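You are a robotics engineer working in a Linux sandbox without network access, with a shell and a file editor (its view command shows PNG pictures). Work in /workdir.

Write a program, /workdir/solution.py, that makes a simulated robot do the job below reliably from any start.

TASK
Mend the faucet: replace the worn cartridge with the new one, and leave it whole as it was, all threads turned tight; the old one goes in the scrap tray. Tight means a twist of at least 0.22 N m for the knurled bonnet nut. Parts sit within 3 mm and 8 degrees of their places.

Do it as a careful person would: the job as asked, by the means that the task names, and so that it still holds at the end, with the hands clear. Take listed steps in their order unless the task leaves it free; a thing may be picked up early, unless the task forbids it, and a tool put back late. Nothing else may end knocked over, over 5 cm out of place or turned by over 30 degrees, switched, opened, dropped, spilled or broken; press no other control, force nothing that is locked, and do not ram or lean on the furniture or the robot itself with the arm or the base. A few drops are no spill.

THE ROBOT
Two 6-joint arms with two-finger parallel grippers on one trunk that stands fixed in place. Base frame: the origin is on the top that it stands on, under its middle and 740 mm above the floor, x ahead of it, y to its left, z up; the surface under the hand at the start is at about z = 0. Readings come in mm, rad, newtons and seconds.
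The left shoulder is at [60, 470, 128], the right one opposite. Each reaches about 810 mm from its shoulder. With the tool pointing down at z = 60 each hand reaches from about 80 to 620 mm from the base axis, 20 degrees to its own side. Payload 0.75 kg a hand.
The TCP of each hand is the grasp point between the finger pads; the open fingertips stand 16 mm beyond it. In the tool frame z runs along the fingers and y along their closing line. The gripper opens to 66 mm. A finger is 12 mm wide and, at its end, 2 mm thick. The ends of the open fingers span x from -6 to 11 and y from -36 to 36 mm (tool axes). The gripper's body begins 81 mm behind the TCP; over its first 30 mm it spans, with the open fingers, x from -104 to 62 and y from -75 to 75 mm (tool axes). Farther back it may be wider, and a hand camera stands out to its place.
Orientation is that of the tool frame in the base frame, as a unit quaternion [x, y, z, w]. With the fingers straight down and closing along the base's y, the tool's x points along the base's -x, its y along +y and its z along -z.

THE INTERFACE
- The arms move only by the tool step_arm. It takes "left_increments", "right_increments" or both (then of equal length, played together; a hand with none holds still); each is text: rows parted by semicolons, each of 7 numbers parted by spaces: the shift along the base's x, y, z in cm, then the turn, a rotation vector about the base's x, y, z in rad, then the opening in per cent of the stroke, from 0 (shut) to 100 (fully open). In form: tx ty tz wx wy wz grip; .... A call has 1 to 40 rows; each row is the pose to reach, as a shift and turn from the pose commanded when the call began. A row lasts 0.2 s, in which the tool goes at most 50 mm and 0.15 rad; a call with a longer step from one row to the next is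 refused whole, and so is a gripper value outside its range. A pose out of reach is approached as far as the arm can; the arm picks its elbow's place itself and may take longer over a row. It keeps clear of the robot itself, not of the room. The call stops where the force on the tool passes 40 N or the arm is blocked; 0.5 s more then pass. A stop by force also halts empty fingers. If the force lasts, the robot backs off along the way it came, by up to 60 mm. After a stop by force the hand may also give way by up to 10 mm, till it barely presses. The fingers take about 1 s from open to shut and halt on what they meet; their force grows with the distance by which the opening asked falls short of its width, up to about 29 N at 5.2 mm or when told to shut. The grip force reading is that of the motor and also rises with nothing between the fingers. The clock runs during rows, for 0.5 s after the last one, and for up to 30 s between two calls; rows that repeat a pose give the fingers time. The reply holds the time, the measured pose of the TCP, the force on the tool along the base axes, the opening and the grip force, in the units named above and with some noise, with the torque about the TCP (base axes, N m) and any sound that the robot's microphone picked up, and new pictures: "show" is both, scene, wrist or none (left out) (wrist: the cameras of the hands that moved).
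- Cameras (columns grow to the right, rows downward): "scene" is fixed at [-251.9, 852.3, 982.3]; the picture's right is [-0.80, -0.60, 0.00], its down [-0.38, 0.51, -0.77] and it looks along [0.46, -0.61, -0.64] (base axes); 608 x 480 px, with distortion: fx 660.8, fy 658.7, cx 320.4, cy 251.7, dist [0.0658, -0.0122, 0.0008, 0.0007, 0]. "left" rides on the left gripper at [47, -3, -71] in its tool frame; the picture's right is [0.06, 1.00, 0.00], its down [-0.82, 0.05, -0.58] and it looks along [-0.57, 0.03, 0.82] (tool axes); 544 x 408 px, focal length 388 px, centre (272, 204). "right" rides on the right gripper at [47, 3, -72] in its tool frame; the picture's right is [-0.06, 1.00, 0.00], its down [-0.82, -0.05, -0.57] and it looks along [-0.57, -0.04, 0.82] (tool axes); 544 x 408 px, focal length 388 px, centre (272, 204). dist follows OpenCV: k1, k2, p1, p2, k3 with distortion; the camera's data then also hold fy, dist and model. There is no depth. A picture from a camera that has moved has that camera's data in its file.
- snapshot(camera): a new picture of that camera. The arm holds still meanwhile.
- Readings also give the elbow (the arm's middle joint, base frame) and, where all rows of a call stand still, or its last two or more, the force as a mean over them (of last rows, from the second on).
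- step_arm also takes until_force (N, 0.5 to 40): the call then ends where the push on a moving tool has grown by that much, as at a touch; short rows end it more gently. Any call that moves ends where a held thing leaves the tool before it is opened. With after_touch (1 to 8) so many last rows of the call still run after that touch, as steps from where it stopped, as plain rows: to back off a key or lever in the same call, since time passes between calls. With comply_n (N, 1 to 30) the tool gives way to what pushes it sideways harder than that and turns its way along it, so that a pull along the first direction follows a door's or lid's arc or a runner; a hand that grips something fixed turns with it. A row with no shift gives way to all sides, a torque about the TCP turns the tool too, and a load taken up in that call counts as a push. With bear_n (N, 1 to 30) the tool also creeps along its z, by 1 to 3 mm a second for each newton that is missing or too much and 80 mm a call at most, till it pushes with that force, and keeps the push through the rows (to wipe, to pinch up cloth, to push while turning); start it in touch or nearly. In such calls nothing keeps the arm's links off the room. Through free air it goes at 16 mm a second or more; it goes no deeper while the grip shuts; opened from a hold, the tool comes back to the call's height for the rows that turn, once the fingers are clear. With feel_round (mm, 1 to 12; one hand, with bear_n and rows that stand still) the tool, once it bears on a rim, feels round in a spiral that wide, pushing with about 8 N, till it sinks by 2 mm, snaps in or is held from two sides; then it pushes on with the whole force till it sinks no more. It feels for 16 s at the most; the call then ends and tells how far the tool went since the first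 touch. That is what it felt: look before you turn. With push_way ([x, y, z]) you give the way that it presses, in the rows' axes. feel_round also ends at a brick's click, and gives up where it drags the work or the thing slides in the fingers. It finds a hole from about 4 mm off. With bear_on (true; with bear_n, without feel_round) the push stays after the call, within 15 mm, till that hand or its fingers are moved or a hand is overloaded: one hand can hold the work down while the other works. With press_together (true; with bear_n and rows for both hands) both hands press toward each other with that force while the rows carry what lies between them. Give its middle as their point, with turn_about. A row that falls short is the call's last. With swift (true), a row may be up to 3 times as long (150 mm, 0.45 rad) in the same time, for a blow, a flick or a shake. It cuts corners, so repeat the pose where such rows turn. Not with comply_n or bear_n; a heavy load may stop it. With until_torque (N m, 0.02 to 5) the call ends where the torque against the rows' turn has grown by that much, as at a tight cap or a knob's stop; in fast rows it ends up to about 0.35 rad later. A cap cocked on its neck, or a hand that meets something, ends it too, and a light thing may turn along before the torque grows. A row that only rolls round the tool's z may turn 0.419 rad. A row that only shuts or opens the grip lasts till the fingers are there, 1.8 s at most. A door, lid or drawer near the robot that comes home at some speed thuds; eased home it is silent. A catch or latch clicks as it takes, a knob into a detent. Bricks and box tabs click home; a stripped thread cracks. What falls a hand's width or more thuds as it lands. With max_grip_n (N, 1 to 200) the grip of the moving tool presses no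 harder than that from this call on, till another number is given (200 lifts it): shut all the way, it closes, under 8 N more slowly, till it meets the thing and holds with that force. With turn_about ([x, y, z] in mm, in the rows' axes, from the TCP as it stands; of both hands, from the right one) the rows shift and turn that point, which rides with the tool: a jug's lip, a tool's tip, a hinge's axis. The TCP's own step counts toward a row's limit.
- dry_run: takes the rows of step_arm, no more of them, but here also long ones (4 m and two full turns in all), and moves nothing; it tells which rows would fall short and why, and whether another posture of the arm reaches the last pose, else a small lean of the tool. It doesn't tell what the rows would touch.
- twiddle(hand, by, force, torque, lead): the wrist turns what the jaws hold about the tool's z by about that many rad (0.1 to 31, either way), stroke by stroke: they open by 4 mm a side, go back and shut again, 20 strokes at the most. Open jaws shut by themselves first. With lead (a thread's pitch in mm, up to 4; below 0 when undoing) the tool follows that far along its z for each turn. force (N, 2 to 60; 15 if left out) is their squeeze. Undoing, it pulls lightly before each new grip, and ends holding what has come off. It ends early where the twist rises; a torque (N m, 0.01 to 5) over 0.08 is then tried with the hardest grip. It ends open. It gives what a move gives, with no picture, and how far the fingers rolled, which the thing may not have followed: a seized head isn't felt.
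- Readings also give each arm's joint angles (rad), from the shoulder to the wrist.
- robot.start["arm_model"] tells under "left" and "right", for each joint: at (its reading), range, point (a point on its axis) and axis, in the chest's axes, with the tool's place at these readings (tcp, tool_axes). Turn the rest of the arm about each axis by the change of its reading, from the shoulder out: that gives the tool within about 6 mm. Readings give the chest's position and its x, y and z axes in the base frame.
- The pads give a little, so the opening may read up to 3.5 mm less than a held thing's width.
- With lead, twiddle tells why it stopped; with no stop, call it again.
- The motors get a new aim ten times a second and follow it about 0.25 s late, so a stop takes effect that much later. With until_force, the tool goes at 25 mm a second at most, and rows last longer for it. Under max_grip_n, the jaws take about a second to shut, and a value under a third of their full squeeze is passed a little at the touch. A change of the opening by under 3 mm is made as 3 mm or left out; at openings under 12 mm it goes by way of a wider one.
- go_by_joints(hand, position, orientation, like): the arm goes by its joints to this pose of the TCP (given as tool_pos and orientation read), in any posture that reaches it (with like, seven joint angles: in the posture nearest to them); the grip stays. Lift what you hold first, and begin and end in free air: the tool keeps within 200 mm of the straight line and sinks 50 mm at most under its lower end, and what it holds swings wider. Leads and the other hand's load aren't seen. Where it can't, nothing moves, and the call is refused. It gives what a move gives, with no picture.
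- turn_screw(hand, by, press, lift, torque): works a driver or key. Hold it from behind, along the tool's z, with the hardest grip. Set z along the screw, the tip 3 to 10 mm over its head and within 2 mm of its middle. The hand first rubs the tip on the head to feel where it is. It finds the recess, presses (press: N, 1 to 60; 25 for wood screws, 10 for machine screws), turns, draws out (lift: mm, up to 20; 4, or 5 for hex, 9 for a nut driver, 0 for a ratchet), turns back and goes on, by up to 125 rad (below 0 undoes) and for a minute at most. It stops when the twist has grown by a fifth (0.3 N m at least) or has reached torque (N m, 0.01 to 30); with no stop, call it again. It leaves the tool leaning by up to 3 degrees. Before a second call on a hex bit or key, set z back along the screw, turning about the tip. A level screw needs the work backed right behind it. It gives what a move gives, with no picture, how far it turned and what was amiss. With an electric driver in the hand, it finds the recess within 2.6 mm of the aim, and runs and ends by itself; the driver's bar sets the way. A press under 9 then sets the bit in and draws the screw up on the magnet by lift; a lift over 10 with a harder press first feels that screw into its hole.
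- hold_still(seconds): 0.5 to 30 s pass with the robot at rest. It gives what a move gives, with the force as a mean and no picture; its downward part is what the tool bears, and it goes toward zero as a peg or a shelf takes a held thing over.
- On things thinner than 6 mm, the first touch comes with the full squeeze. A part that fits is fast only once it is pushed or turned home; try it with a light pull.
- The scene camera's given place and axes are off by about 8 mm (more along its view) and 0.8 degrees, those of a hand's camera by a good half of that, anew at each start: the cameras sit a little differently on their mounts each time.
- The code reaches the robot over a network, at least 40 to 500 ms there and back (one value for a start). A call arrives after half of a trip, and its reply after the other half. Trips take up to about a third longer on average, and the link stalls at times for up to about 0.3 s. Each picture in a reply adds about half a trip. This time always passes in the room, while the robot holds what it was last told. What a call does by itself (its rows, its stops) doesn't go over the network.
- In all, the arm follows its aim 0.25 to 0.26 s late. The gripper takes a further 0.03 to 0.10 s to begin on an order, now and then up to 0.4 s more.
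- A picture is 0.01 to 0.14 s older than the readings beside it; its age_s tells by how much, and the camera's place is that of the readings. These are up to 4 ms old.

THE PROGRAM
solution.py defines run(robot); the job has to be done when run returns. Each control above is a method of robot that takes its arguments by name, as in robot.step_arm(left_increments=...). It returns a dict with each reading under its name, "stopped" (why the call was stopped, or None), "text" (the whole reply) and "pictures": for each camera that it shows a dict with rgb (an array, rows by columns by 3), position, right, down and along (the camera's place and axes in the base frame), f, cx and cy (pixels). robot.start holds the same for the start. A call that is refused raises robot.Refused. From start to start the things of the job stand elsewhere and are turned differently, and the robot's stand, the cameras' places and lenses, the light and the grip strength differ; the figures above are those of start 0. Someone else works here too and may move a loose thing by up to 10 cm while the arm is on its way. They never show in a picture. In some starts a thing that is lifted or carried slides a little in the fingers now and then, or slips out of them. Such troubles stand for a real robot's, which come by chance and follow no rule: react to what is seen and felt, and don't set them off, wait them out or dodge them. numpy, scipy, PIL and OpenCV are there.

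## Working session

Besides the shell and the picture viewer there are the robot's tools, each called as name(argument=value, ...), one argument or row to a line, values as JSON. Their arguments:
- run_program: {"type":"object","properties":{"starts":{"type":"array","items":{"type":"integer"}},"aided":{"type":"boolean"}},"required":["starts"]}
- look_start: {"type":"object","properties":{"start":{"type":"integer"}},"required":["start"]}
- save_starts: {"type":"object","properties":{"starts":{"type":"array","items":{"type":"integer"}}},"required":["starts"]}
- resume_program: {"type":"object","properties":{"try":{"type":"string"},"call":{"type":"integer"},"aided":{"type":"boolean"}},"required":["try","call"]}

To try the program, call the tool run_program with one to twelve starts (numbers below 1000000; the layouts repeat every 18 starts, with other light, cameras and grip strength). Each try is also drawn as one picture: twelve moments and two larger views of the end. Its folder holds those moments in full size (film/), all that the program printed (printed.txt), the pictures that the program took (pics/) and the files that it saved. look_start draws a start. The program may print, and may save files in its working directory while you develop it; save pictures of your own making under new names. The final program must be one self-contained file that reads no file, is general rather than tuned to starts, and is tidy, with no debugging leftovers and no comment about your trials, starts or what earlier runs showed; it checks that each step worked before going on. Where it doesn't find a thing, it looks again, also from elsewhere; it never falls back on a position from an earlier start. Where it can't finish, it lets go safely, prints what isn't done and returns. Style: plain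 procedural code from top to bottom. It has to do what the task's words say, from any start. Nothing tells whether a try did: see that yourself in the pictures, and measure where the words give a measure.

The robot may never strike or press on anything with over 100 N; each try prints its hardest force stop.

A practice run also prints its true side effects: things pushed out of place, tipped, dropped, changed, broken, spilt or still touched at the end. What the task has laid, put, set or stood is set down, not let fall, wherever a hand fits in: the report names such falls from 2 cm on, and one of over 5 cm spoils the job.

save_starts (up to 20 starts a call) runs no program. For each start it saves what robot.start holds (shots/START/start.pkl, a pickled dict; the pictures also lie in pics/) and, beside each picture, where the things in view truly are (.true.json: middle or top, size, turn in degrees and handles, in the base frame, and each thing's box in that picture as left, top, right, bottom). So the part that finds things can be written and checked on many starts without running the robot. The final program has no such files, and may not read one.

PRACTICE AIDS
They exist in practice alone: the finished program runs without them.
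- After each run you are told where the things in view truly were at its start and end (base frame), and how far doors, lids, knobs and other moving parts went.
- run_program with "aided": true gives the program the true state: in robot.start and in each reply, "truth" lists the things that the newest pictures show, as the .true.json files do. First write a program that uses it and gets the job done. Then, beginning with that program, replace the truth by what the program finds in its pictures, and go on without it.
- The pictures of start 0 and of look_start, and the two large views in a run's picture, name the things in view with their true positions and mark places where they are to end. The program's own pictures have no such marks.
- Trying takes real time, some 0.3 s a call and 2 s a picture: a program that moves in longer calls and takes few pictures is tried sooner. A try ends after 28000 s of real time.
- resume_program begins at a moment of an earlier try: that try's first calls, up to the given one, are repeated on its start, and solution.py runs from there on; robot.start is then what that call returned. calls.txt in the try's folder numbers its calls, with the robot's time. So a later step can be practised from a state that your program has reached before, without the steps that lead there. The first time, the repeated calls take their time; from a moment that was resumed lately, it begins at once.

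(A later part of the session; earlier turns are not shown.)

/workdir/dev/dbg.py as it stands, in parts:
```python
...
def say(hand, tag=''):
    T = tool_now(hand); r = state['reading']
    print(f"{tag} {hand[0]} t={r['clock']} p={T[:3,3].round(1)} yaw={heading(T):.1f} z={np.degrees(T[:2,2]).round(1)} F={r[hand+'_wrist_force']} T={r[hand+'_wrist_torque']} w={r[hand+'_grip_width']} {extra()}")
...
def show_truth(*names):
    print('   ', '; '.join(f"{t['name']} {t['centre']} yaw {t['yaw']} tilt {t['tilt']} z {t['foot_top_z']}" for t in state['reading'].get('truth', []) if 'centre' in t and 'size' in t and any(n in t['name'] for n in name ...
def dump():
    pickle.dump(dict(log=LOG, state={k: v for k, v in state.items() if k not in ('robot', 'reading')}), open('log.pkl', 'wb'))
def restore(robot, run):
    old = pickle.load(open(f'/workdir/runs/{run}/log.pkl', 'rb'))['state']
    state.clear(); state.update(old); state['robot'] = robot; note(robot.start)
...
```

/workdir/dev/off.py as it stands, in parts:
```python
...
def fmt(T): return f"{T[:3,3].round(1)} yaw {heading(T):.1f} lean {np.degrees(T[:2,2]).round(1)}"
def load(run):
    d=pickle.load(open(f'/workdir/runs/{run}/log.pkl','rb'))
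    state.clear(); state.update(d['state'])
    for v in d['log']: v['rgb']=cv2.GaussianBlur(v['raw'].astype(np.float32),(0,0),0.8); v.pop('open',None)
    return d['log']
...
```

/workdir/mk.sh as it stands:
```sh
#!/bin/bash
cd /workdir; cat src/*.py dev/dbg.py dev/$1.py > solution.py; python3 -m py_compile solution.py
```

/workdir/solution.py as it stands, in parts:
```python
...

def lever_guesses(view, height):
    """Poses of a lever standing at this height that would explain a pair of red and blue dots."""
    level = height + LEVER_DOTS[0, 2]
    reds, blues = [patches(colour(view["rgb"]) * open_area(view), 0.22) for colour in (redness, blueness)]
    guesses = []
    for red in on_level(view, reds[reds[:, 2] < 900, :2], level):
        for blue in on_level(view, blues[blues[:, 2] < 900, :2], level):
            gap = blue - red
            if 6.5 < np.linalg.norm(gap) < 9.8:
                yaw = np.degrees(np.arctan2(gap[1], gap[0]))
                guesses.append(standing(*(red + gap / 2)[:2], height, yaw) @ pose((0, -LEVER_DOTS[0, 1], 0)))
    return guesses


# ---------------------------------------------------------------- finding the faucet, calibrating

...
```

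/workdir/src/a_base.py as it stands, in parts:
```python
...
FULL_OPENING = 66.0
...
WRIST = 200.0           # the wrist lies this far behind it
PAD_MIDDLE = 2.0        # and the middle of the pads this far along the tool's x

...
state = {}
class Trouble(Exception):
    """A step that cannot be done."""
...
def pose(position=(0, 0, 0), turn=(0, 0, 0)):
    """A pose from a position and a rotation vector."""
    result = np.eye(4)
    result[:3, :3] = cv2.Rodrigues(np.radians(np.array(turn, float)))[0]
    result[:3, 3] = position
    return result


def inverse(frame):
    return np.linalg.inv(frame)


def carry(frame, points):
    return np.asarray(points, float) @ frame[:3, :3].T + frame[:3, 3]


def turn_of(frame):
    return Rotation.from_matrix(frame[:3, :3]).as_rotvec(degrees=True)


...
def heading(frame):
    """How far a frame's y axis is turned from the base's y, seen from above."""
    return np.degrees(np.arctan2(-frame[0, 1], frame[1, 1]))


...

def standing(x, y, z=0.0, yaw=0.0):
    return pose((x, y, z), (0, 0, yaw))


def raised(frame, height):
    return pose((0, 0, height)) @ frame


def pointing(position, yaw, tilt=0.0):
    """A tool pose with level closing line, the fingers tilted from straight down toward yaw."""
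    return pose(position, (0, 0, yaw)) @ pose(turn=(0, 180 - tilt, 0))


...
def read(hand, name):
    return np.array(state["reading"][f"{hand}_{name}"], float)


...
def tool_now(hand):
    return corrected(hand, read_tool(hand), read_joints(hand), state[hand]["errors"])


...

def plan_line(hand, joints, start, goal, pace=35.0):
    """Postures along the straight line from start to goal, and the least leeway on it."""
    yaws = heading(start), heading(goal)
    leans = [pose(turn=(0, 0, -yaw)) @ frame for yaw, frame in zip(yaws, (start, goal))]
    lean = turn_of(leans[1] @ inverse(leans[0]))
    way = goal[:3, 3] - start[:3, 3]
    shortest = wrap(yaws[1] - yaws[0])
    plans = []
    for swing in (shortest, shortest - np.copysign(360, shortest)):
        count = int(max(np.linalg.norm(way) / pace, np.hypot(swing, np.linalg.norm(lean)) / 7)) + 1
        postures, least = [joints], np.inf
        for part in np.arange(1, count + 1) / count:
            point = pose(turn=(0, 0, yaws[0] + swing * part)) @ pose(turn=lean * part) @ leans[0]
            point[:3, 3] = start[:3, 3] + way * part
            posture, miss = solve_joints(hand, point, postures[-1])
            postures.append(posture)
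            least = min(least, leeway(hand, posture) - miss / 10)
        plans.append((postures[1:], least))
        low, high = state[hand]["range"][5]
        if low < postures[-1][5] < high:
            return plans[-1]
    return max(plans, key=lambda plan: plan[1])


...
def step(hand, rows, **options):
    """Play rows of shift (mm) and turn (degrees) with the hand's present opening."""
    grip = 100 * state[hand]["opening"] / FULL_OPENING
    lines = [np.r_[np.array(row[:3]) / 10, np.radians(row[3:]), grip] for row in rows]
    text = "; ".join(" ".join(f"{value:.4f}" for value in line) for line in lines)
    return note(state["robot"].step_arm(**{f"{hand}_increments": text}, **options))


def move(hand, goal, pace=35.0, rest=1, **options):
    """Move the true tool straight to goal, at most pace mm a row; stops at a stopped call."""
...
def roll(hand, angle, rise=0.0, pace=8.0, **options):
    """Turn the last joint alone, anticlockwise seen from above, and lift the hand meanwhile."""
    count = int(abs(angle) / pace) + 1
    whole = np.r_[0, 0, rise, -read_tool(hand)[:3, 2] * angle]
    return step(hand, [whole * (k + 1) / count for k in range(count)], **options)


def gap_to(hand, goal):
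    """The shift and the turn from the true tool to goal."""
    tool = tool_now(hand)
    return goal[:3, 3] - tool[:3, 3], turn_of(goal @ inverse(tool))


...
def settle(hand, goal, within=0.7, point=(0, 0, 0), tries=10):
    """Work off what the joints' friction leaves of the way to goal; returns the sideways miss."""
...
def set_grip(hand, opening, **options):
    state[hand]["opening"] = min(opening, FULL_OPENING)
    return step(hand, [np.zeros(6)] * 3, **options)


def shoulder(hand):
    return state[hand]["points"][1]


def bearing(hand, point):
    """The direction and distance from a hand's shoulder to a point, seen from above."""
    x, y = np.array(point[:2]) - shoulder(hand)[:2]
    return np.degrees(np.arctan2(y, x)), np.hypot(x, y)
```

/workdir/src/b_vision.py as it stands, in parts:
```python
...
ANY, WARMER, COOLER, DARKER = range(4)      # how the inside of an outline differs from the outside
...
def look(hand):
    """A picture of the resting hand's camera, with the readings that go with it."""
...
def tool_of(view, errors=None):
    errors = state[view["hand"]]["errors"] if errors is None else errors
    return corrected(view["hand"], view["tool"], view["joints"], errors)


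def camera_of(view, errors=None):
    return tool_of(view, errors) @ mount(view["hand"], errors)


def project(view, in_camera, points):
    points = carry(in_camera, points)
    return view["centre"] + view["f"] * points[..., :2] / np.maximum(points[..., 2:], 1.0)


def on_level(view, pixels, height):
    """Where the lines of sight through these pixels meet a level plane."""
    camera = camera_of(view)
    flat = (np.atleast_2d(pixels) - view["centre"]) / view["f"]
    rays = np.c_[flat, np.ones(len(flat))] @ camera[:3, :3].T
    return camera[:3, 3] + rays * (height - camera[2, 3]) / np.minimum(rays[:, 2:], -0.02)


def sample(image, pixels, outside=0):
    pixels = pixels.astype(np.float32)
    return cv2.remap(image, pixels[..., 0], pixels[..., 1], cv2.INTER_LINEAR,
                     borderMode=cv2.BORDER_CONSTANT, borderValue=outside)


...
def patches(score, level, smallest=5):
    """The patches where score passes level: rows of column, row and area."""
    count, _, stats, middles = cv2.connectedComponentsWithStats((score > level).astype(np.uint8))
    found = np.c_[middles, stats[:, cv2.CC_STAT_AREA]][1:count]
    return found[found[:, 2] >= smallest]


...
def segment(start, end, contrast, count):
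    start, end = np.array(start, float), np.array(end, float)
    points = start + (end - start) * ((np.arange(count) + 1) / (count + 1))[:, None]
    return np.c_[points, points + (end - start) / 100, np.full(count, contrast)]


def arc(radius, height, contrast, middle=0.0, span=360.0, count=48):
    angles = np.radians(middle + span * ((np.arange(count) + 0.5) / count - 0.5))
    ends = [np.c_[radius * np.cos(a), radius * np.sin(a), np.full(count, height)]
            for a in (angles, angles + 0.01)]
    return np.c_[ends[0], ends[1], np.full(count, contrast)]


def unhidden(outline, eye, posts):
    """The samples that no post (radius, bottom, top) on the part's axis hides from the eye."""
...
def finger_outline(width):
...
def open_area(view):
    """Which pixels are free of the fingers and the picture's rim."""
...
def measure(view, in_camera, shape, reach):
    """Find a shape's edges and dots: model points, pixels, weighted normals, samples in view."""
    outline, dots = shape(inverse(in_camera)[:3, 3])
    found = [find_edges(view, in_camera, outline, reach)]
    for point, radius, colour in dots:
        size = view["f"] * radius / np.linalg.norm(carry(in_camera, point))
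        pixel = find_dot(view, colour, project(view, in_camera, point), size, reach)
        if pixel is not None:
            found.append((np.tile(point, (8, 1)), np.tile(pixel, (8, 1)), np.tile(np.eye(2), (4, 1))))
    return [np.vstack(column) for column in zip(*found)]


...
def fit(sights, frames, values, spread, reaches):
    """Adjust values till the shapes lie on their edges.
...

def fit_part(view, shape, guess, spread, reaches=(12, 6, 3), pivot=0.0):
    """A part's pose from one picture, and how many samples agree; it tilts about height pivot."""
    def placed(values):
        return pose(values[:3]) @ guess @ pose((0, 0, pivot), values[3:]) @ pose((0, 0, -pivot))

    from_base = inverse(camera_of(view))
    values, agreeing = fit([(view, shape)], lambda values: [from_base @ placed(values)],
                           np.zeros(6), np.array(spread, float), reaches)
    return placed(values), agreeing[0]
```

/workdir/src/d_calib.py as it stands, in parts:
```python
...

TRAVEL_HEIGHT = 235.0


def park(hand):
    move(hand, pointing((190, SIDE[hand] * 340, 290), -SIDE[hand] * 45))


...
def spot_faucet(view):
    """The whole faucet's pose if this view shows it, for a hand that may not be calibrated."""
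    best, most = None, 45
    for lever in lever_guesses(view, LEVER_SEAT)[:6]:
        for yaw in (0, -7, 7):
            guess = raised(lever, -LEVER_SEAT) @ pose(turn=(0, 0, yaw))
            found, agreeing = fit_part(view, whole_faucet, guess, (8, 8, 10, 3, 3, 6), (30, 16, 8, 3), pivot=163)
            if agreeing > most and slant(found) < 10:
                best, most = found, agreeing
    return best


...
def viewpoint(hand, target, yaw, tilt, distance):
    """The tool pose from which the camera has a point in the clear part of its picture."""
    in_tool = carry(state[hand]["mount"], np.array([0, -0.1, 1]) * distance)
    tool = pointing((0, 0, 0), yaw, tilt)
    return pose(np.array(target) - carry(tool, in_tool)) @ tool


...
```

View /workdir/pics/v.png

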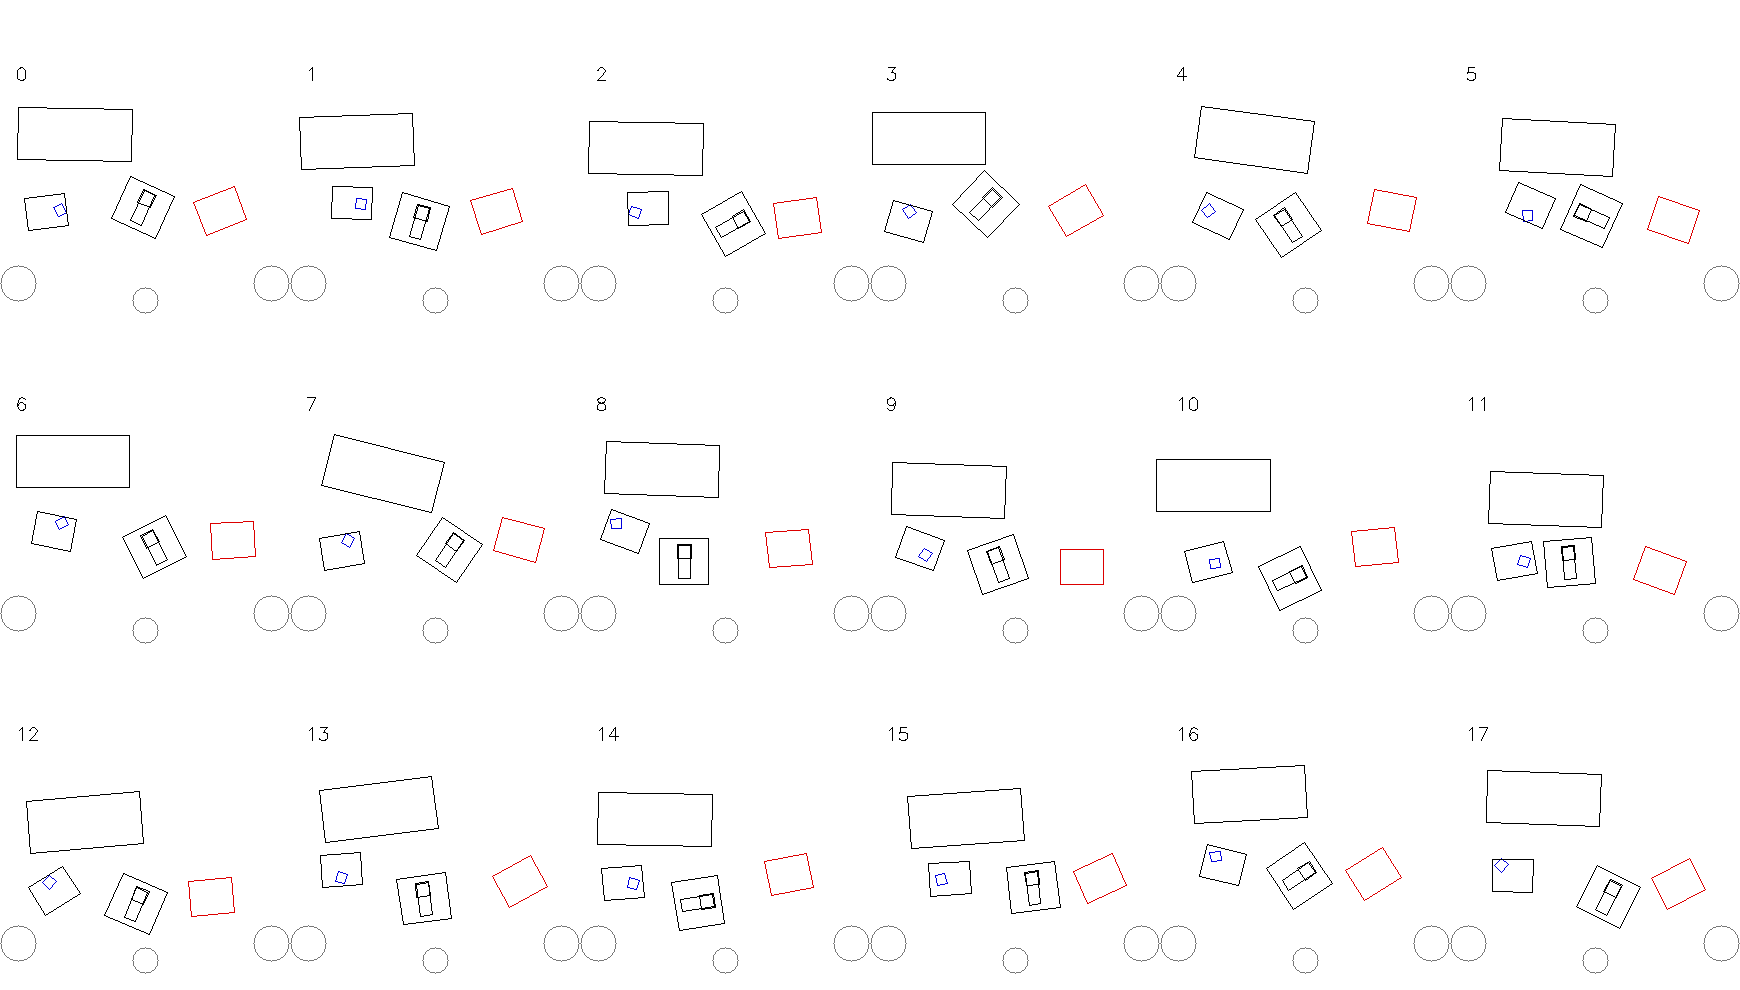

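```bash
cd /workdir && cat > src/c_parts.py <<'EOF'
# ---------------------------------------------------------------- the parts' shapes
# A shape gives, for an eye in the part's frame, the outline and the dots (point, radius, colour).

SLAB = np.array([(-90, 50), (-90, -100), (90, -100), (90, 50)], float)
SLAB_TOP = 36.0
COLLAR_TOP = 117.0
NECK, STEM = (11.0, 36.0, 51.5), (6.2, 51.5, 66.0)        # radius, bottom and top on a cartridge
LEVER_DOTS = np.array([(-4, -5.3, 26.2), (4, -5.3, 26.2)])


def sight_angles(eye, radius):
    """The direction of the eye from the axis, and half the arc of a cylinder that faces it."""
    return (np.degrees(np.arctan2(eye[1], eye[0])),
            np.degrees(np.arccos(min(1.0, radius / np.hypot(eye[0], eye[1])))))


def far_arc(eye, radius, height, contrast, count):
    facing, half = sight_angles(eye, radius)
    return arc(radius, height, contrast, facing + 180, 360 - 2 * half, count)


def near_arc(eye, radius, height, contrast, count):
    facing, half = sight_angles(eye, radius)
    return arc(radius, height, contrast, facing, 2 * half, int(count * half / 90))


def flanks(eye, radius, bottom, top, contrast, count):
    facing, half = np.radians(sight_angles(eye, radius))
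    rising, falling = [(radius * np.cos(a), radius * np.sin(a)) for a in (facing + half, facing - half)]
    count *= half > 0.3
    return np.vstack([segment((*rising, bottom), (*rising, top), contrast, count),
                      segment((*falling, top), (*falling, bottom), contrast, count)])


def lever_shape(eye):
    arm = [segment((x, -24, 25.5), (x, -60, 25.5), ANY, 8) for x in (-10.5, 10.5)]
    dots = [(point, 2.4, colour) for point, colour in zip(LEVER_DOTS, (redness, blueness))]
    return np.vstack([arc(18.75, 26, ANY)] + arm), dots


def cap_shape(eye):
    return np.vstack([arc(12.9, 28, ANY), far_arc(eye, 21.9, 24.9, ANY, 24), near_arc(eye, 25.3, 0, ANY, 20)]), []


def nut_shape(eye):
    return np.vstack([arc(22.5, 16, ANY), arc(12.35, 16, ANY, count=32), near_arc(eye, 22.7, 0.2, ANY, 20)]), []


def stem_shape(eye):
    """The top of a cartridge, which shows whatever is fitted round it."""
    corners = 4.35 * np.array([(-1, -1), (1, -1), (1, 1), (-1, 1)])
    edges = [unhidden(arc(11.3, NECK[2], ANY, count=36), eye, [STEM])]
    for a, b in zip(corners, np.roll(corners, -1, 0)):
        edges.append(segment((*a, STEM[2]), (*b, STEM[2]), ANY, 6))
        if (a + b) @ eye[:2] > 200:
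            edges.append(segment((*a * 1.04, STEM[1]), (*b * 1.04, STEM[1]), ANY, 5))
    return np.vstack(edges), []


def cartridge_shape(eye, contrast=ANY):
    body = [unhidden(far_arc(eye, 17.5, 35.3, contrast, 24), eye, [NECK, STEM]),
            near_arc(eye, 17.3, 35.6, ANY, 16), near_arc(eye, 17.5, 0.5, contrast, 24),
            flanks(eye, 17.5, 3, 33, contrast, 8)]
    dot = unhidden(np.array([(-14.3, 0, 36.2)]), eye, [(12.5, 36, NECK[2])])
    return np.vstack(body + [stem_shape(eye)[0]]), [(point, 1.8, redness) for point in dot]


def blue_cartridge_shape(eye):
    return cartridge_shape(eye, COOLER)


# What is known of each loose part: the circles on it that it is found by (radius, height), the
# jaws' opening on it, the height at which they hold it, and the heights of its underside when
# it sits in its place, when it enters it, and when it passes over the faucet.
LEVER = dict(name="lever", shape=lever_shape, rings=[(18.75, 26)],
             height=26, width=41.5, hold=11, seat=137, mouth=151, clear=162)
CAP = dict(name="dome cap", shape=cap_shape, rings=[(12.9, 28), (12.9, 28), (22.5, 24)],
           height=28, width=50.2, hold=11, seat=107, mouth=125, clear=162)
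NUT = dict(name="bonnet nut", shape=nut_shape, rings=[(22.5, 16), (12.35, 16)],
           height=16, width=44.9, hold=10.5, seat=109, mouth=125, clear=162)
WORN = dict(name="worn cartridge", shape=cartridge_shape, rings=[(11.3, 51.5), (17.5, 35.5)],
            height=66, width=21.6, hold=46, seat=85, mouth=117, clear=130)
NEW = dict(WORN, name="new cartridge", shape=blue_cartridge_shape)


def slab_outline(eye, top):
    """The slab's edges that stand clear against the bench, beside a faucet that is top high."""
    edges = [segment((*a, SLAB_TOP), (*b, SLAB_TOP), COOLER, 30)
             for a, b in zip(SLAB, np.roll(SLAB, -1, 0))
             if np.linalg.det([b - a, eye[:2] - a]) > -2 * np.linalg.norm(b - a)]
    outline = unhidden(np.vstack(edges), eye, [(29, SLAB_TOP, top)])
    points, keep = outline[:, :3], np.ones(len(outline), bool)
    for height in [62, 80, 98] + [156] * (top > 156):
        passing = points + (eye - points) * (height - SLAB_TOP) / (eye[2] - SLAB_TOP)
        keep &= (np.abs(passing[:, 0]) > 19) | (passing[:, 1] > 0) | (passing[:, 1] < -124)
    return outline[keep]


def on_slab(eye, shape, seat, top):
    lift = np.array([0, 0, seat])
    outline, dots = shape(eye - lift)
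    return (np.vstack([slab_outline(eye, top), outline + np.r_[lift, lift, 0]]),
            [(point + lift, radius, colour) for point, radius, colour in dots])


def whole_faucet(eye):
    return on_slab(eye, lever_shape, LEVER["seat"], 163)


def faucet_with_stem(eye):
    return on_slab(eye, stem_shape, NEW["seat"], 151)


def empty_faucet(eye):
    rim = unhidden(far_arc(eye, 25.35, 107.4, ANY, 24), eye, [(21, 107, COLLAR_TOP)])
    return np.vstack([slab_outline(eye, COLLAR_TOP), rim, far_arc(eye, 20.05, COLLAR_TOP, WARMER, 32),
                      near_arc(eye, 17.5, COLLAR_TOP, COOLER, 28)]), []


WHOLE = dict(name="faucet", shape=whole_faucet, rings=[(18.75, 163)], height=163)
OPENED = dict(name="faucet", shape=faucet_with_stem, rings=[(11.3, 136.5)], height=151)
EMPTY = dict(name="faucet", shape=empty_faucet, rings=[(20, COLLAR_TOP), (17.5, COLLAR_TOP)], height=COLLAR_TOP)


def fingers(width):
    return lambda eye: (finger_outline(width), [])


EOF
python3 - <<'EOF'
s=open('/workdir/src/b_vision.py').read()
s=s.replace('''    """Find a shape's edges and dots: model points, pixels, weighted normals, samples in view."""''','''    """Find a shape's edges and dots: their points on the shape, their pixels and normals."""''')
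old=s[s.index('def fit_part('):]
new='''def in_sight(view, in_camera, shape):
    """How many of a shape's samples lie in the open part of the picture."""
    outline, dots = shape(inverse(in_camera)[:3, 3])
    points = np.vstack([outline[:, :3]] + [[point] * 8 for point, _, _ in dots])
    return int(sample(open_area(view), project(view, in_camera, points)[None]).sum())


def fit_part(view, shape, guess, spread, reaches=(12, 6, 3), pivot=0.0):
    """A part's pose from one picture, and what share of it agrees; it tilts about height pivot."""
    def placed(values):
        return pose(values[:3]) @ guess @ pose((0, 0, pivot), values[3:]) @ pose((0, 0, -pivot))

    from_base = inverse(camera_of(view))
    values, agreeing = fit([(view, shape)], lambda values: [from_base @ placed(values)],
                           np.zeros(6), np.array(spread, float), reaches)
    return placed(values), agreeing[0] / max(in_sight(view, from_base @ placed(values), shape), 50)


def ring_places(view, rings, middle, span=130, count=4):
    """Where near middle an upright part with these level circles on it seems to stand."""
    steps = np.arange(-span - 26, span + 27)
    ground = np.stack(np.meshgrid(steps, steps, [0]), -1)[:, :, 0] + middle
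    shades = np.log(view["rgb"] + 25)
    score = 0
    for radius, height in rings:
        pixels = project(view, inverse(camera_of(view)), ground + (0, 0, height))
        plan, seen = sample(shades, pixels), sample(open_area(view), pixels)
        slopes = [cv2.Sobel(plan, cv2.CV_32F, *order) * seen[..., None] for order in ((1, 0), (0, 1))]
        for angle in np.arange(24) * np.pi / 12:
            across = np.abs(slopes[0] * np.cos(angle) + slopes[1] * np.sin(angle)).max(2)
            along = np.abs(slopes[1] * np.cos(angle) - slopes[0] * np.sin(angle)).max(2)
            x, y = 26 + round(radius * np.cos(angle)), 26 + round(radius * np.sin(angle))
            edge = (across - along) / (across + along + 0.2)
            score = score + edge[y:y + 2 * span + 1, x:x + 2 * span + 1]
    score = cv2.GaussianBlur(score.astype(np.float32), (0, 0), 0.8)
    peaks = np.argwhere(score == cv2.dilate(score, np.ones((15, 15))))
    peaks = peaks[np.argsort(-score[tuple(peaks.T)])[:count]]
    return [ground[row + 26, column + 26] for row, column in peaks]


'''
s=s.replace(old,new)
open('/workdir/src/b_vision.py','w').write(s)
s=open('/workdir/src/d_calib.py').read()
s=s.replace('''def park(hand)''','''def lever_guesses(view, height):
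    """Poses of a lever standing at this height that would explain a pair of red and blue dots."""
    level = height + LEVER_DOTS[0, 2]
    reds, blues = [patches(colour(view["rgb"]) * open_area(view), 0.22) for colour in (redness, blueness)]
    guesses = []
    for red in on_level(view, reds[reds[:, 2] < 900, :2], level):
        for blue in on_level(view, blues[blues[:, 2] < 900, :2], level):
            gap = blue - red
            if 6.5 < np.linalg.norm(gap) < 9.8:
                yaw = np.degrees(np.arctan2(gap[1], gap[0]))
                guesses.append(standing(*(red + gap / 2)[:2], height, yaw) @ pose((0, -LEVER_DOTS[0, 1], 0)))
    return guesses


def park(hand)''').replace('LEVER_SEAT','LEVER["seat"]').replace('best, most = None, 45','best, most = None, 0.55')
open('/workdir/src/d_calib.py','w').write(s)
EOF
cat > dev/t17.py <<'EOF'
exec(open('/workdir/dev/off.py').read())
import time
L=load('016_start4'); L1=load('013_start4'); F=state['left']['faucet']
def trial(tag,v,part,near,yaw):
    t=time.time(); ps=ring_places(v,part['rings'],np.array(near,float)); t1=time.time()-t
    out=[]
    for p in ps:
        T,sh=fit_part(v,part['shape'],standing(*p,yaw),(3,3,2,.4,.4,3),(8,4,3),part['height']*.8)
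        out.append(f'{p[:2].round()} {sh:.2f}')
        if len(out)==1: first=T
    print(tag,part['name'],out,fmt(first),f'{t1:.2f}s {(time.time()-t-t1)/4:.2f}s')
for i in (4,5,6,7): trial(i,L[i],NUT,(130,250,0),0)
trial(4,L[4],CAP,(130,250,0),0)
for i in (17,18,19,20): trial(i,L1[i],CAP,(340,220,0),0)
trial(18,L1[18],NUT,(340,220,0),0)
for i in (5,6,7,8): trial(i,L1[i],LEVER,(220,220,0),-100)
for i in (23,24,25,26,27): trial(i,L[i],NEW,(300,340,4),-140)
trial(17,L[17],WORN,(400,100,0),-67)
for i in (8,9,10,11,12): trial(i,L[i],OPENED,(280,100,0),-55.5)
for i in (9,10,11,12,21,22,23,24): trial(i,L1[i],OPENED,(280,100,0),-55.5)
for i in (18,19,20,21,22): trial(i,L[i],EMPTY,(280,100,0),-54.5)
for i in (0,1): trial(i,L1[i],WHOLE,(280,100,0),-55.5)
EOF
python3 dev/t17.py
```

```text
4 bonnet nut ['[110. 268.] 0.99', '[109. 279.] 0.42', '[202. 197.] 0.32', '[173. 167.] 0.35'] [110.2 267.9  -0.2] yaw -0.0 lean [ 0.2 -0.1] 0.53s 0.02s
5 bonnet nut ['[110. 268.] 1.00', '[109. 280.] 0.37', '[190. 218.] 0.48', '[192. 131.] 0.45'] [109.8 267.5  -0.5] yaw -0.0 lean [ 0.2 -0.2] 0.49s 0.02s
6 bonnet nut ['[110. 268.] 0.99', '[236. 294.] 0.39', '[221. 200.] 0.42', '[186. 215.] 0.43'] [110.6 268.2  -0.7] yaw -0.0 lean [0.2 0. ] 0.49s 0.02s
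7 bonnet nut ['[110. 268.] 0.97', '[111. 279.] 0.49', '[124. 201.] 0.50', '[108. 291.] 0.39'] [110.  267.4  -1. ] yaw -0.1 lean [ 0.  -0.2] 0.48s 0.01s
4 dome cap ['[109. 272.] 0.58', '[178. 145.] 0.41', '[116. 219.] 0.51', '[116. 239.] 0.41'] [109.6 269.1  -5.5] yaw -0.2 lean [ 0.1 -0.2] 0.85s 0.02s
17 dome cap ['[358. 201.] 0.73', '[375.  90.] 0.36', '[365. 243.] 0.32', '[450. 205.] 0.38'] [358.6 201.2  -1.2] yaw -0.0 lean [-0.3 -0.2] 0.72s 0.02s
18 dome cap ['[357. 202.] 0.76', '[323. 254.] 0.26', '[365. 144.] 0.36', '[295. 170.] 0.36'] [356.7 202.3   1.1] yaw 0.0 lean [0.3 0.2] 0.72s 0.02s
19 dome cap ['[357. 203.] 0.87', '[323. 262.] 0.46', '[353. 228.] 0.36', '[372. 113.] 0.46'] [356.6 203.5   0.9] yaw 0.0 lean [ 0.4 -0.2] 0.72s 0.02s
20 dome cap ['[358. 201.] 0.80', '[319. 257.] 0.24', '[315. 123.] 0.36', '[359. 242.] 0.44'] [358.5 201.6  -1.4] yaw -0.0 lean [-0.1 -0. ] 0.73s 0.02s
18 bonnet nut ['[361. 199.] 0.55', '[358. 215.] 0.44', '[291. 163.] 0.26', '[325. 253.] 0.30'] [361.2 199.3   0.8] yaw 0.0 lean [ 0.1 -0.1] 0.49s 0.02s
5 lever ['[199. 198.] 0.96', '[224. 238.] 0.34', '[256. 223.] 0.38', '[175. 240.] 0.26'] [199.4 198.1  -0.7] yaw -100.3 lean [-0.   0.1] 0.26s 0.02s
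6 lever ['[198. 198.] 0.91', '[317.  93.] 0.35', '[307. 260.] 0.39', '[304. 167.] 0.35'] [198.9 198.6  -0.7] yaw -98.8 lean [-0.1  0.1] 0.26s 0.02s
7 lever ['[199. 200.] 0.82', '[196. 128.] 0.42', '[173. 173.] 0.35', '[243. 118.] 0.35'] [198.9 198.9  -0.8] yaw -100.5 lean [-0.  -0.1] 0.26s 0.02s
8 lever ['[200. 198.] 0.74', '[198.  94.] 0.36', '[203. 263.] 0.27', '[182. 235.] 0.39'] [199.  198.6   1. ] yaw -100.8 lean [-0.1 -0.2] 0.26s 0.02s
23 new cartridge ['[324. 361.] 0.85', '[343. 238.] 0.31', '[345. 218.] 0.30', '[319. 371.] 0.30'] [324.5 360.5   2.8] yaw -139.3 lean [0.  0.5] 0.49s 0.02s
24 new cartridge ['[324. 362.] 0.82', '[318. 352.] 0.33', '[286. 364.] 0.15', '[345. 353.] 0.26'] [324.6 362.3   3. ] yaw -139.3 lean [-0.2  0.1] 0.48s 0.02s
25 new cartridge ['[325. 361.] 0.89', '[295. 379.] 0.18', '[349. 350.] 0.26', '[292. 388.] 0.23'] [325.1 361.2   3.4] yaw -139.4 lean [-0.   0.1] 0.47s 0.02s
26 new cartridge ['[324. 360.] 0.67', '[229. 239.] 0.26', '[362. 382.] 0.22', '[301. 392.] 0.26'] [323.7 360.    2.8] yaw -138.9 lean [0.3 0.2] 0.47s 0.02s
27 new cartridge ['[324. 362.] 0.89', '[307. 376.] 0.27', '[294. 394.] 0.43', '[332. 262.] 0.27'] [324.8 360.7   2.4] yaw -138.6 lean [0.  0.5] 0.48s 0.02s
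17 worn cartridge ['[420. 114.] 0.74', '[449. 130.] 0.36', '[390.  85.] 0.30', '[488. 111.] 0.45'] [420.3 114.3  -0.1] yaw -66.9 lean [ 0.1 -0. ] 0.48s 0.02s
8 faucet ['[298. 119.] 0.23', '[305.  89.] 0.86', '[222. 118.] 0.37', '[298.  79.] 0.58'] [298.1 118.9   1. ] yaw -54.3 lean [-0.1  0. ] 0.25s 0.02s
9 faucet ['[305.  89.] 0.78', '[264.  74.] 0.46', '[292. 133.] 0.24', '[294. 145.] 0.20'] [304.9  88.4   0.3] yaw -55.1 lean [-0.1  0.1] 0.26s 0.02s
10 faucet ['[305.  88.] 0.86', '[317. 152.] 0.37', '[320. 164.] 0.25', '[327. 130.] 0.18'] [304.2  87.8   0.7] yaw -55.1 lean [0.2 0.1] 0.25s 0.02s
11 faucet ['[290. 112.] 0.50', '[304.  91.] 0.85', '[279.  53.] 0.44', '[273. 135.] 0.47'] [289.7 113.5   0.7] yaw -57.8 lean [ 0.  -0.1] 0.26s 0.02s
12 faucet ['[304.  88.] 0.85', '[283.  85.] 0.24', '[248.  60.] 0.22', '[270.  76.] 0.33'] [303.7  87.9   0.1] yaw -55.1 lean [0.3 0.2] 0.25s 0.02s
9 faucet ['[305.  88.] 0.87', '[267.  72.] 0.29', '[297.  53.] 0.30', '[253.  63.] 0.22'] [304.8  87.6  -0.1] yaw -55.4 lean [-0.   0.1] 0.25s 0.02s
10 faucet ['[305.  88.] 0.87', '[270.  77.] 0.25', '[292. 104.] 0.42', '[280. 130.] 0.27'] [304.5  87.4   0.5] yaw -55.5 lean [ 0.2 -0.1] 0.24s 0.02s
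11 faucet ['[304.  91.] 0.86', '[278. 125.] 0.44', '[278.  47.] 0.40', '[291. 110.] 0.38'] [303.7  89.9  -0.4] yaw -55.8 lean [0.2 0.2] 0.25s 0.02s
12 faucet ['[305.  88.] 0.85', '[246.  59.] 0.23', '[303.  58.] 0.24', '[274.  79.] 0.28'] [304.   87.3   0.3] yaw -55.5 lean [0.3 0.1] 0.25s 0.02s
21 faucet ['[305.  88.] 0.89', '[291. 131.] 0.34', '[300.  55.] 0.26', '[293. 142.] 0.25'] [304.9  87.4  -0.3] yaw -55.2 lean [-0.   0.2] 0.25s 0.02s
22 faucet ['[305.  87.] 0.91', '[315. 151.] 0.30', '[318. 163.] 0.33', '[289. 102.] 0.39'] [304.7  87.3   0.5] yaw -55.4 lean [ 0.1 -0.1] 0.25s 0.02s
23 faucet ['[294. 105.] 0.67', '[303.  91.] 0.89', '[353. -22.] 0.41', '[279. 123.] 0.52'] [295.  102.9  -1.5] yaw -55.9 lean [0. 0.] 0.25s 0.02s
24 faucet ['[304.  87.] 0.85', '[283.  84.] 0.25', '[246.  59.] 0.21', '[316. 108.] 0.23'] [304.   87.3   0.1] yaw -55.3 lean [0.3 0.1] 0.25s 0.02s
18 faucet ['[304.  92.] 0.91', '[304. 123.] 0.08', '[390. 114.] 0.18', '[304.  42.] 0.09'] [304.1  91.9   0.5] yaw -53.9 lean [-0.2 -0.1] 0.49s 0.02s
19 faucet ['[304.  91.] 0.93', '[295.  93.] 0.14', '[300. 147.] 0.10', '[341.  84.] 0.12'] [304.1  91.3  -0. ] yaw -53.9 lean [-0.2  0.1] 0.49s 0.02s
20 faucet ['[306.  90.] 0.98', '[326. 152.] 0.07', '[300.  49.] 0.03', '[336.  66.] 0.05'] [304.2  90.3   0.5] yaw -54.0 lean [0.3 0.1] 0.49s 0.02s
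21 faucet ['[303.  95.] 0.83', '[293. 109.] 0.22', '[308. 158.] 0.08', '[281. 125.] 0.19'] [303.7  93.7  -1.8] yaw -53.8 lean [ 0.3 -0.5] 0.49s 0.02s
22 faucet ['[304.  91.] 0.63', '[315. 116.] 0.07', '[347.  91.] 0.09', '[301.  58.] 0.10'] [303.5  91.3  -0.2] yaw -54.2 lean [0.5 0.5] 0.47s 0.02s
0 faucet ['[305.  88.] 0.86', '[262. 134.] 0.23', '[292. 164.] 0.23', '[271. 175.] 0.27'] [304.5  86.9   0.2] yaw -55.5 lean [0.1 0.2] 0.24s 0.02s
1 faucet ['[304.  88.] 0.81', '[356. 121.] 0.45', '[321. 146.] 0.25', '[367. 115.] 0.18'] [304.1  88.2  -0.7] yaw -55.1 lean [0.3 0.2] 0.25s 0.02s
```

```bash
cd /workdir && python3 - <<'EOF'
s=open('/workdir/src/a_base.py').read()
old=s[s.index('def plan_line('):s.index('    way = goal[:3, 3] - start[:3, 3]')]
new='''def plan_line(hand, joints, start, goal, pace=35.0):
    """Postures along the straight line from start to goal, and the least leeway on it."""
    leans = [lean_of(frame) for frame in (start, goal)]
    yaws = [heading(pose(turn=-lean) @ frame) for lean, frame in zip(leans, (start, goal))]
    lean = leans[1] - leans[0]
'''
s=s.replace(old,new)
s=s.replace('''            point = pose(turn=(0, 0, yaws[0] + swing * part)) @ pose(turn=lean * part) @ leans[0]
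            point[:3, 3] = start[:3, 3] + way * part
''','''            point = pose(start[:3, 3] + way * part, leans[0] + lean * part)
            point = point @ pointing((0, 0, 0), yaws[0] + swing * part)
''')
s=s.replace('''def standing(x''','''def lean_of(tool):
    """The level rotation vector that takes a tool from straight down to where it points."""
    axis = np.cross((0, 0, -1), tool[:3, 2])
    return axis * np.degrees(np.arccos(np.clip(-tool[2, 2], -1, 1))) / max(np.linalg.norm(axis), 1e-9)


def standing(x''')
s+='''
def stretch(hand, tool):
    return np.linalg.norm(carry(tool, (0, 0, -WRIST)) - shoulder(hand))


def within_reach(hand, tool, reach=REACH):
    """The pose with the fingers leant outward as far as the arm needs to get there."""
    outward = np.radians(bearing(hand, tool[:2, 3])[0])
    for lean in range(60):
        leant = pose(tool[:3, 3], (lean * np.sin(outward), -lean * np.cos(outward), 0)) @ pose(-tool[:3, 3]) @ tool
        if stretch(hand, leant) <= reach:
            break
    return leant


'''
s=s.replace('''PAD_MIDDLE = 2.0 ''','''REACH = 586.0           # how far the wrist may be from the shoulder with the elbow still bent
PAD_MIDDLE = 2.0 ''')
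open('/workdir/src/a_base.py','w').write(s)
s=open('/workdir/src/b_vision.py').read()
s=s.replace('''def fit_part(view, shape, guess, spread, reaches=(12, 6, 3), pivot=0.0):
    """A part's pose from one picture, and what share of it agrees; it tilts about height pivot."""
    def placed(values):
        return pose(values[:3]) @ guess @ pose((0, 0, pivot), values[3:]) @ pose((0, 0, -pivot))
''','''def fit_part(view, shape, guess, pivot, spread, reaches=(12, 6, 3)):
    """A part's pose from one picture, and what share of it agrees; spread is in pivot's frame."""
    def placed(values):
        return pivot @ pose(values[:3], values[3:]) @ inverse(pivot) @ guess
''')
open('/workdir/src/b_vision.py','w').write(s)
s=open('/workdir/src/d_calib.py').read()
s=s.replace('''fit_part(view, whole_faucet, guess, (8, 8, 10, 3, 3, 6), (30, 16, 8, 3), pivot=163)''','''fit_part(view, whole_faucet, guess, raised(guess, 163), (8, 8, 10, 3, 3, 6), (30, 16, 8, 3))''')
s=s.replace('TRAVEL_HEIGHT = 235.0\n\n\n','')
open('/workdir/src/d_calib.py','w').write(s)
s=open('/workdir/src/c_parts.py').read()
s=s.replace('''rings=[(18.75, 26)],
''','''rings=[(18.75, 26)], yaws=range(0, 360, 15),
''').replace('''(22.5, 24)],
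''','''(22.5, 24)], yaws=[0],
''').replace('''(12.35, 16)],
''','''(12.35, 16)], yaws=[0],
''').replace('''(17.5, 35.5)],
''','''(17.5, 35.5)], yaws=range(0, 360, 18),
''').replace('''rings=[(18.75, 163)], height=163)''','''rings=[(18.75, 163)], yaws=range(-40, 41, 8), height=163)''').replace('OPENED = dict(name="faucet", ','OPENED = dict(WHOLE, ').replace('EMPTY = dict(name="faucet", ','EMPTY = dict(WHOLE, ')
open('/workdir/src/c_parts.py','w').write(s)
EOF
cat > src/e_handle.py <<'EOF'
# ---------------------------------------------------------------- finding and handling parts

class Slipped(Trouble):
    """The hand has lost a part, or has not got it."""


def travel(hand, goal):
    """Go to a pose by a way that passes over the things on the bench."""
    start = tool_now(hand)
    line = np.linspace(start[:2, 3], goal[:2, 3], 20)
    height = 205 if np.linalg.norm(line - state[hand]["faucet"][:2, 3], axis=1).min() < 200 else 135
    if np.linalg.norm(line[-1] - line[0]) > 45:
        for end in (start, goal):
            if end[2, 3] < height - 8:
                move(hand, within_reach(hand, raised(end, height - end[2, 3])), rest=0)
                check_hold(hand)
    move(hand, within_reach(hand, goal))
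    check_hold(hand)


def check_hold(hand):
    part = state[hand].get("holding")
    if part and read(hand, "grip_width") < part["width"] - 6:
        state[hand]["holding"] = None
        raise Slipped(f"the {part['name']} slipped out of the {hand} hand")


def fit_upright(view, part, guess, reaches=(12, 6, 3)):
    return fit_part(view, part["shape"], guess, raised(guess, 0.8 * part["height"]), (4, 4, 2, 0.4, 0.4, 4), reaches)


def recognise(view, part, guess):
    """The pose of an upright part at or near guess, or None."""
    best, share = fit_upright(view, part, guess)
    if share < 0.75:
        for place in ring_places(view, part["rings"], guess[:3, 3]):
            for yaw in part["yaws"]:
                found, agreeing = fit_upright(view, part, standing(*place, heading(guess) + yaw), (8, 4, 3))
                if agreeing > share:
                    best, share = found, agreeing
            if share > 0.75:
                break
    if share > 0.6 and abs(best[2, 3] - guess[2, 3]) < 5:
        top = carry(best, (0, 0, 0.8 * part["height"]))
        return standing(top[0], top[1], best[2, 3], heading(best))
    return None


def look_at(hand, target, yaw, tilt, distance, floor):
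    goal = viewpoint(hand, target, yaw, tilt, distance)
    for _ in range(3):
        goal = within_reach(hand, raised(goal, max(floor - goal[2, 3], 0)))
        goal = pose(target - carry(goal @ state[hand]["mount"], np.array([0, -0.1, 1]) * distance)) @ goal
    travel(hand, raised(goal, max(floor - goal[2, 3], 0)))
    return look(hand)


def locate(hand, part, guess, yaw, tilt=0.0):
    """Find a part from close by, with the hand turned as it will work; look round if it is not there."""
    around = [(0, 0, 0)] + [carry(standing(0, 0, 0, yaw + turn), (90, 0, 0)) for turn in (180, 90, -90, 0)]
    floor = guess[2, 3] + part["height"] + 30
    for shift, distance in [((0, 0, 0), 150)] + [(shift, 230) for shift in around]:
        top = carry(guess, (0, 0, 0.8 * part["height"]))
        found = recognise(look_at(hand, top + shift, yaw, tilt, distance, floor), part, guess)
        if found is not None and (distance > 150 or np.linalg.norm((found - guess)[:2, 3]) > 20):
            top = carry(found, (0, 0, 0.8 * part["height"]))
            found = recognise(look_at(hand, top, yaw, tilt, 150, floor), part, found)
        if found is not None:
            return found
    raise Trouble(f"the {part['name']} was not found")


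def grasp_pose(part, place, yaw, tilt):
    """The tool's pose for holding a part that stands at place."""
    return pointing(carry(place, (0, 0, part["hold"] + tilt / 20)), yaw, tilt) @ pose((-PAD_MIDDLE, 0, -8))


def tilt_for(hand, part, yaw):
    """The least tilt of the grasp with which the hand can lift the part out of its place."""
    place = raised(state[hand]["faucet"], part["mouth"] + 8)
    return next((tilt for tilt in range(0, 46, 2) if stretch(hand, grasp_pose(part, place, yaw, tilt)) <= REACH), None)


def come_down(hand, goal, above, within=0.7, point=(0, 0, 0)):
    """Reach a pose from straight above, exactly enough over the last stretch."""
    travel(hand, raised(goal, above + 20))
    over = within_reach(hand, raised(goal, above))
    move(hand, over, rest=0)
    settle(hand, over, 1.5, point)
    if above:
        move(hand, goal, pace=12, rest=0)
    return settle(hand, goal, within, point)


def grasp(hand, part, place, yaw, tilt):
    goal = grasp_pose(part, place, yaw, tilt)
    come_down(hand, goal, part["height"] + 8 - part["hold"] + 8)
    set_grip(hand, 0, max_grip_n=200)
    if abs(read(hand, "grip_width") - part["width"]) > 3:
        release(hand, 40)
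        raise Slipped(f"the {hand} hand did not get hold of the {part['name']}")
    state[hand].update(holding=part, grip=inverse(tool_now(hand)) @ place, tilt=tilt)


def release(hand, rise):
    set_grip(hand, FULL_OPENING)
    state[hand]["holding"] = None
    move(hand, within_reach(hand, raised(tool_now(hand), rise)), pace=15)


def check_grip(hand, view):
    """Measure how the held part lies in the fingers; False if it cannot be made out."""
    arm, tool = state[hand], tool_of(view)
    pivot = tool @ pose((PAD_MIDDLE, 0, 8), (0, arm["tilt"], 0))
    best, share = None, 0
    for slide, swing in [(0, 0), (3, 0), (0, 7), (0, -7), (6, 0), (-3, 0), (3, 12), (3, -12), (9, 0)]:
        guess = pivot @ pose((0, 0, slide), (0, swing, 0)) @ inverse(pivot) @ tool @ arm["grip"]
        found, agreeing = fit_part(view, arm["holding"]["shape"], guess, pivot, (3, 0.7, 3, 0.5, 3, 3), (16, 8, 4, 3))
        if agreeing > share:
            best, share = found, agreeing
        if share > 0.7:
            break
    if share > 0.45:
        arm["grip"] = inverse(tool) @ best
    print('   grip', round(share, 2), (inverse(tool) @ best)[:3, 3], turn_of(pose(turn=(0, 180, 0)) @ inverse(tool) @ best))
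    return share > 0.45


def push_force(hand):
    return read(hand, "wrist_force")[2]


def creep(hand, line, stride, done, steps):
    """Go up or down in short steps along the plumb line through a pose till done() is true."""
    point = state[hand]["grip"][:3, 3]
    for _ in range(steps):
        tool = tool_now(hand)
        aside = (carry(line, point) - carry(tool, point))[:2]
        aside *= 0.6 * max(0, 1 - 0.6 / max(np.linalg.norm(aside), 0.01))
        step(hand, [np.r_[aside, stride, 0.4 * gap_to(hand, line)[1]]] * 3)
        check_hold(hand)
        if done():
            return True
    return False


def underside(hand):
    """Where the middle of the held part's underside is."""
    return (tool_now(hand) @ state[hand]["grip"])[:3, 3]


EOF
cat > dev/e13.py <<'EOF'
def run(robot):
    restore(robot, '016_start4')
    hand = 'left'; arm = state[hand]
    o = bearing(hand, arm['faucet'][:2, 3])[0]
    try:
        F = arm['faucet'] = locate(hand, EMPTY, arm['faucet'], o); print(fmt(F))
        C = locate(hand, NEW, standing(300, 340, 4, 0), -30); print(fmt(C))
        yaw = o + heading(C) - heading(F)
        C = locate(hand, NEW, C, yaw); print(fmt(C))
        grasp(hand, NEW, C, yaw, 0); say(hand, 'gripped')
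        move(hand, raised(tool_now(hand), 25), pace=8); check_grip(hand, look(hand))
        goal = raised(F, NEW['mouth'] + 2) @ inverse(arm['grip'])
        travel(hand, raised(goal, 30)); v = look(hand); check_grip(hand, v)
        G, share = fit_upright(v, EMPTY, F); print(fmt(G), share); show_truth('faucet', 'new')
        goal = raised(F, NEW['mouth'] + 2) @ inverse(arm['grip'])
        print(come_down(hand, goal, 6, 0.4, arm['grip'][:3, 3])); look(hand); show_truth('faucet', 'new')
        def done():
            say(hand, str(underside(hand).round(1)))
            return push_force(hand) > 30
        creep(hand, goal, -3, done, 30)
        check_grip(hand, look(hand)); show_truth('faucet', 'new')
        for k in range(6):
            step(hand, [[0, 0, 3, 0, 0, 0]] * 3); say(hand)
        release(hand, 40); look(hand); show_truth('faucet', 'new')
    finally:
        dump()
EOF
./mk.sh e13
```

```text
(no output)
```

resume_program(
  try="016_start4",
  call=297,
  aided=true,
)

```text
start 4: the program ran to its end; ended at 711 s after 71 calls; force stops 0; side effects: none; picture: runs/018_start4/film.png
truly, at the start (base frame, mm): faucet middle [277.0, 62.0, 59.0], turned -56.0 degrees; new cartridge middle [330.0, 356.0, 37.0], turned -140.0 degrees; chrome dome cap middle [306.0, 81.0, 121.0], turned -56.0 degrees; chrome lever handle middle [274.0, 60.0, 150.0], turned -56.0 degrees; white parts tray middle [311.0, 322.0, 8.0], turned -114.0 degrees; faucet leaflet middle [593.0, 187.0, 133.0], turned -98.0 degrees; scrap tray middle [332.0, -322.0, 15.0], turned -101.0 degrees
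truly, at the end (base frame, mm): faucet middle [277.0, 64.0, 59.0], turned -55.0 degrees; new cartridge middle [305.0, 84.0, 124.0], turned -49.0 degrees; knurled bonnet nut middle [113.0, 262.0, 8.0], turned 136.0 degrees; chrome dome cap middle [361.0, 194.0, 14.0], turned -39.0 degrees; chrome lever handle middle [165.0, 198.0, 13.0], turned -101.0 degrees; worn cartridge middle [421.0, 106.0, 33.0], turned -67.0 degrees; scrap tray top [332.0, -322.0, 4.0], turned -101.0 degrees; white parts tray middle [311.0, 322.0, 8.0], turned -114.0 degrees; faucet leaflet middle [593.0, 187.0, 133.0], turned -98.0 degrees; scrap tray middle [332.0, -322.0, 15.0], turned -101.0 degrees
 w=21.4 
[303.2  90.9 101.1] l t=676.0 p=[301.3  90.9 154.4] yaw=-149.8 z=[-0.9 -1.6] F=[0.9, -2.6, 11.5] T=[0.22, 0.04, -0.04] w=21.4 
[303.   90.7  99.8] l t=677.6 p=[301.3  90.9 153.1] yaw=-149.8 z=[-1.1 -1.8] F=[-2.6, 3.4, 7.1] T=[-0.1, -0.16, -0.06] w=21.4 
[303.   90.6  99.7] l t=679.1 p=[301.3  90.8 153. ] yaw=-149.8 z=[-1.1 -1.8] F=[-1.5, 2.4, 10.5] T=[0.03, -0.07, -0.01] w=21.4 
[303.2  90.9  97.1] l t=680.6 p=[301.4  91.  150.4] yaw=-149.9 z=[-1.  -1.7] F=[-1.1, -0.7, 12.4] T=[0.14, 0.17, -0.04] w=21.4 
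[303.3  91.   97. ] l t=682.2 p=[301.4  91.  150.3] yaw=-149.7 z=[-0.9 -1.6] F=[-2.5, 1.7, 14.1] T=[0.03, 0.07, -0.29] w=21.4 
[303.2  90.8  97. ] l t=683.8 p=[301.4  90.9 150.4] yaw=-149.7 z=[-1.  -1.7] F=[-4.0, 3.6, 15.5] T=[0.02, -0.14, -0.03] w=21.4 
[303.3  90.8  96.9] l t=685.3 p=[301.5  90.9 150.3] yaw=-149.7 z=[-1.  -1.7] F=[-2.0, 2.3, 19.4] T=[0.31, 0.01, -0.03] w=21.4 
[303.   90.8  92.6] l t=686.8 p=[301.4  90.4 145.9] yaw=-149.6 z=[-1.2 -1.3] F=[-2.3, 1.7, 18.9] T=[0.17, -0.06, -0.03] w=21.4 
[303.1  90.8  91.5] l t=688.4 p=[301.5  90.5 144.9] yaw=-149.6 z=[-1.2 -1.3] F=[-3.2, 1.3, 21.9] T=[0.33, 0.06, 0.02] w=21.4 
[302.8  90.8  89.2] l t=689.9 p=[301.4  90.4 142.6] yaw=-149.7 z=[-1.4 -1.2] F=[-2.5, 3.0, 24.5] T=[0.32, 0.07, -0.03] w=21.4 
[303.   90.6  89.2] l t=691.5 p=[301.5  90.4 142.6] yaw=-149.7 z=[-1.3 -1.4] F=[-2.8, 2.3, 27.4] T=[0.36, 0.17, -0.03] w=21.4 
[303.   90.7  89.2] l t=693.0 p=[301.5  90.5 142.5] yaw=-149.5 z=[-1.3 -1.4] F=[-4.5, 5.2, 30.7] T=[0.41, 0.24, 0.05] w=21.4 
   grip 0.57 [ 2.43 -0.2  54.75] [ 0.72  1.83 98.68]
    faucet [277.0, 64.0, 59.0] yaw -55.0 tilt 0 z [0.0, 117.0]; new cartridge [305.0, 84.0, 125.0] yaw -49.0 tilt 2 z [91.0, 158.0]
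 l t=696.4 p=[301.6  90.5 142.4] yaw=-149.6 z=[-1.4 -1.4] F=[-3.5, 3.7, 28.2] T=[0.28, 0.2, -0.02] w=21.4 
 l t=698.0 p=[301.6  90.5 142.4] yaw=-149.6 z=[-1.4 -1.4] F=[-4.1, 6.4, 21.4] T=[0.11, 0.02, 0.04] w=21.4 
 l t=699.5 p=[301.6  90.6 142.5] yaw=-149.6 z=[-1.4 -1.4] F=[-4.7, 5.5, 17.3] T=[-0.14, -0.13, -0.01] w=21.4 
 l t=701.0 p=[301.6  90.5 142.5] yaw=-149.7 z=[-1.6 -1.1] F=[-5.2, 4.8, 14.3] T=[-0.2, -0.17, 0.01] w=21.4 
 l t=702.6 p=[301.6  90.4 142.5] yaw=-149.7 z=[-1.6 -1.1] F=[-2.6, 2.1, 11.3] T=[-0.27, -0.2, 0.02] w=21.4 
 l t=704.1 p=[301.7  90.2 142.5] yaw=-149.8 z=[-2.  -0.7] F=[-3.8, 2.5, 8.5] T=[-0.42, -0.11, 0.01] w=21.4 
    faucet [277.0, 64.0, 59.0] yaw -55.0 tilt 0 z [0.0, 117.0]; new cartridge [305.0, 84.0, 124.0] yaw -49.0 tilt 2 z [91.0, 158.0]
```

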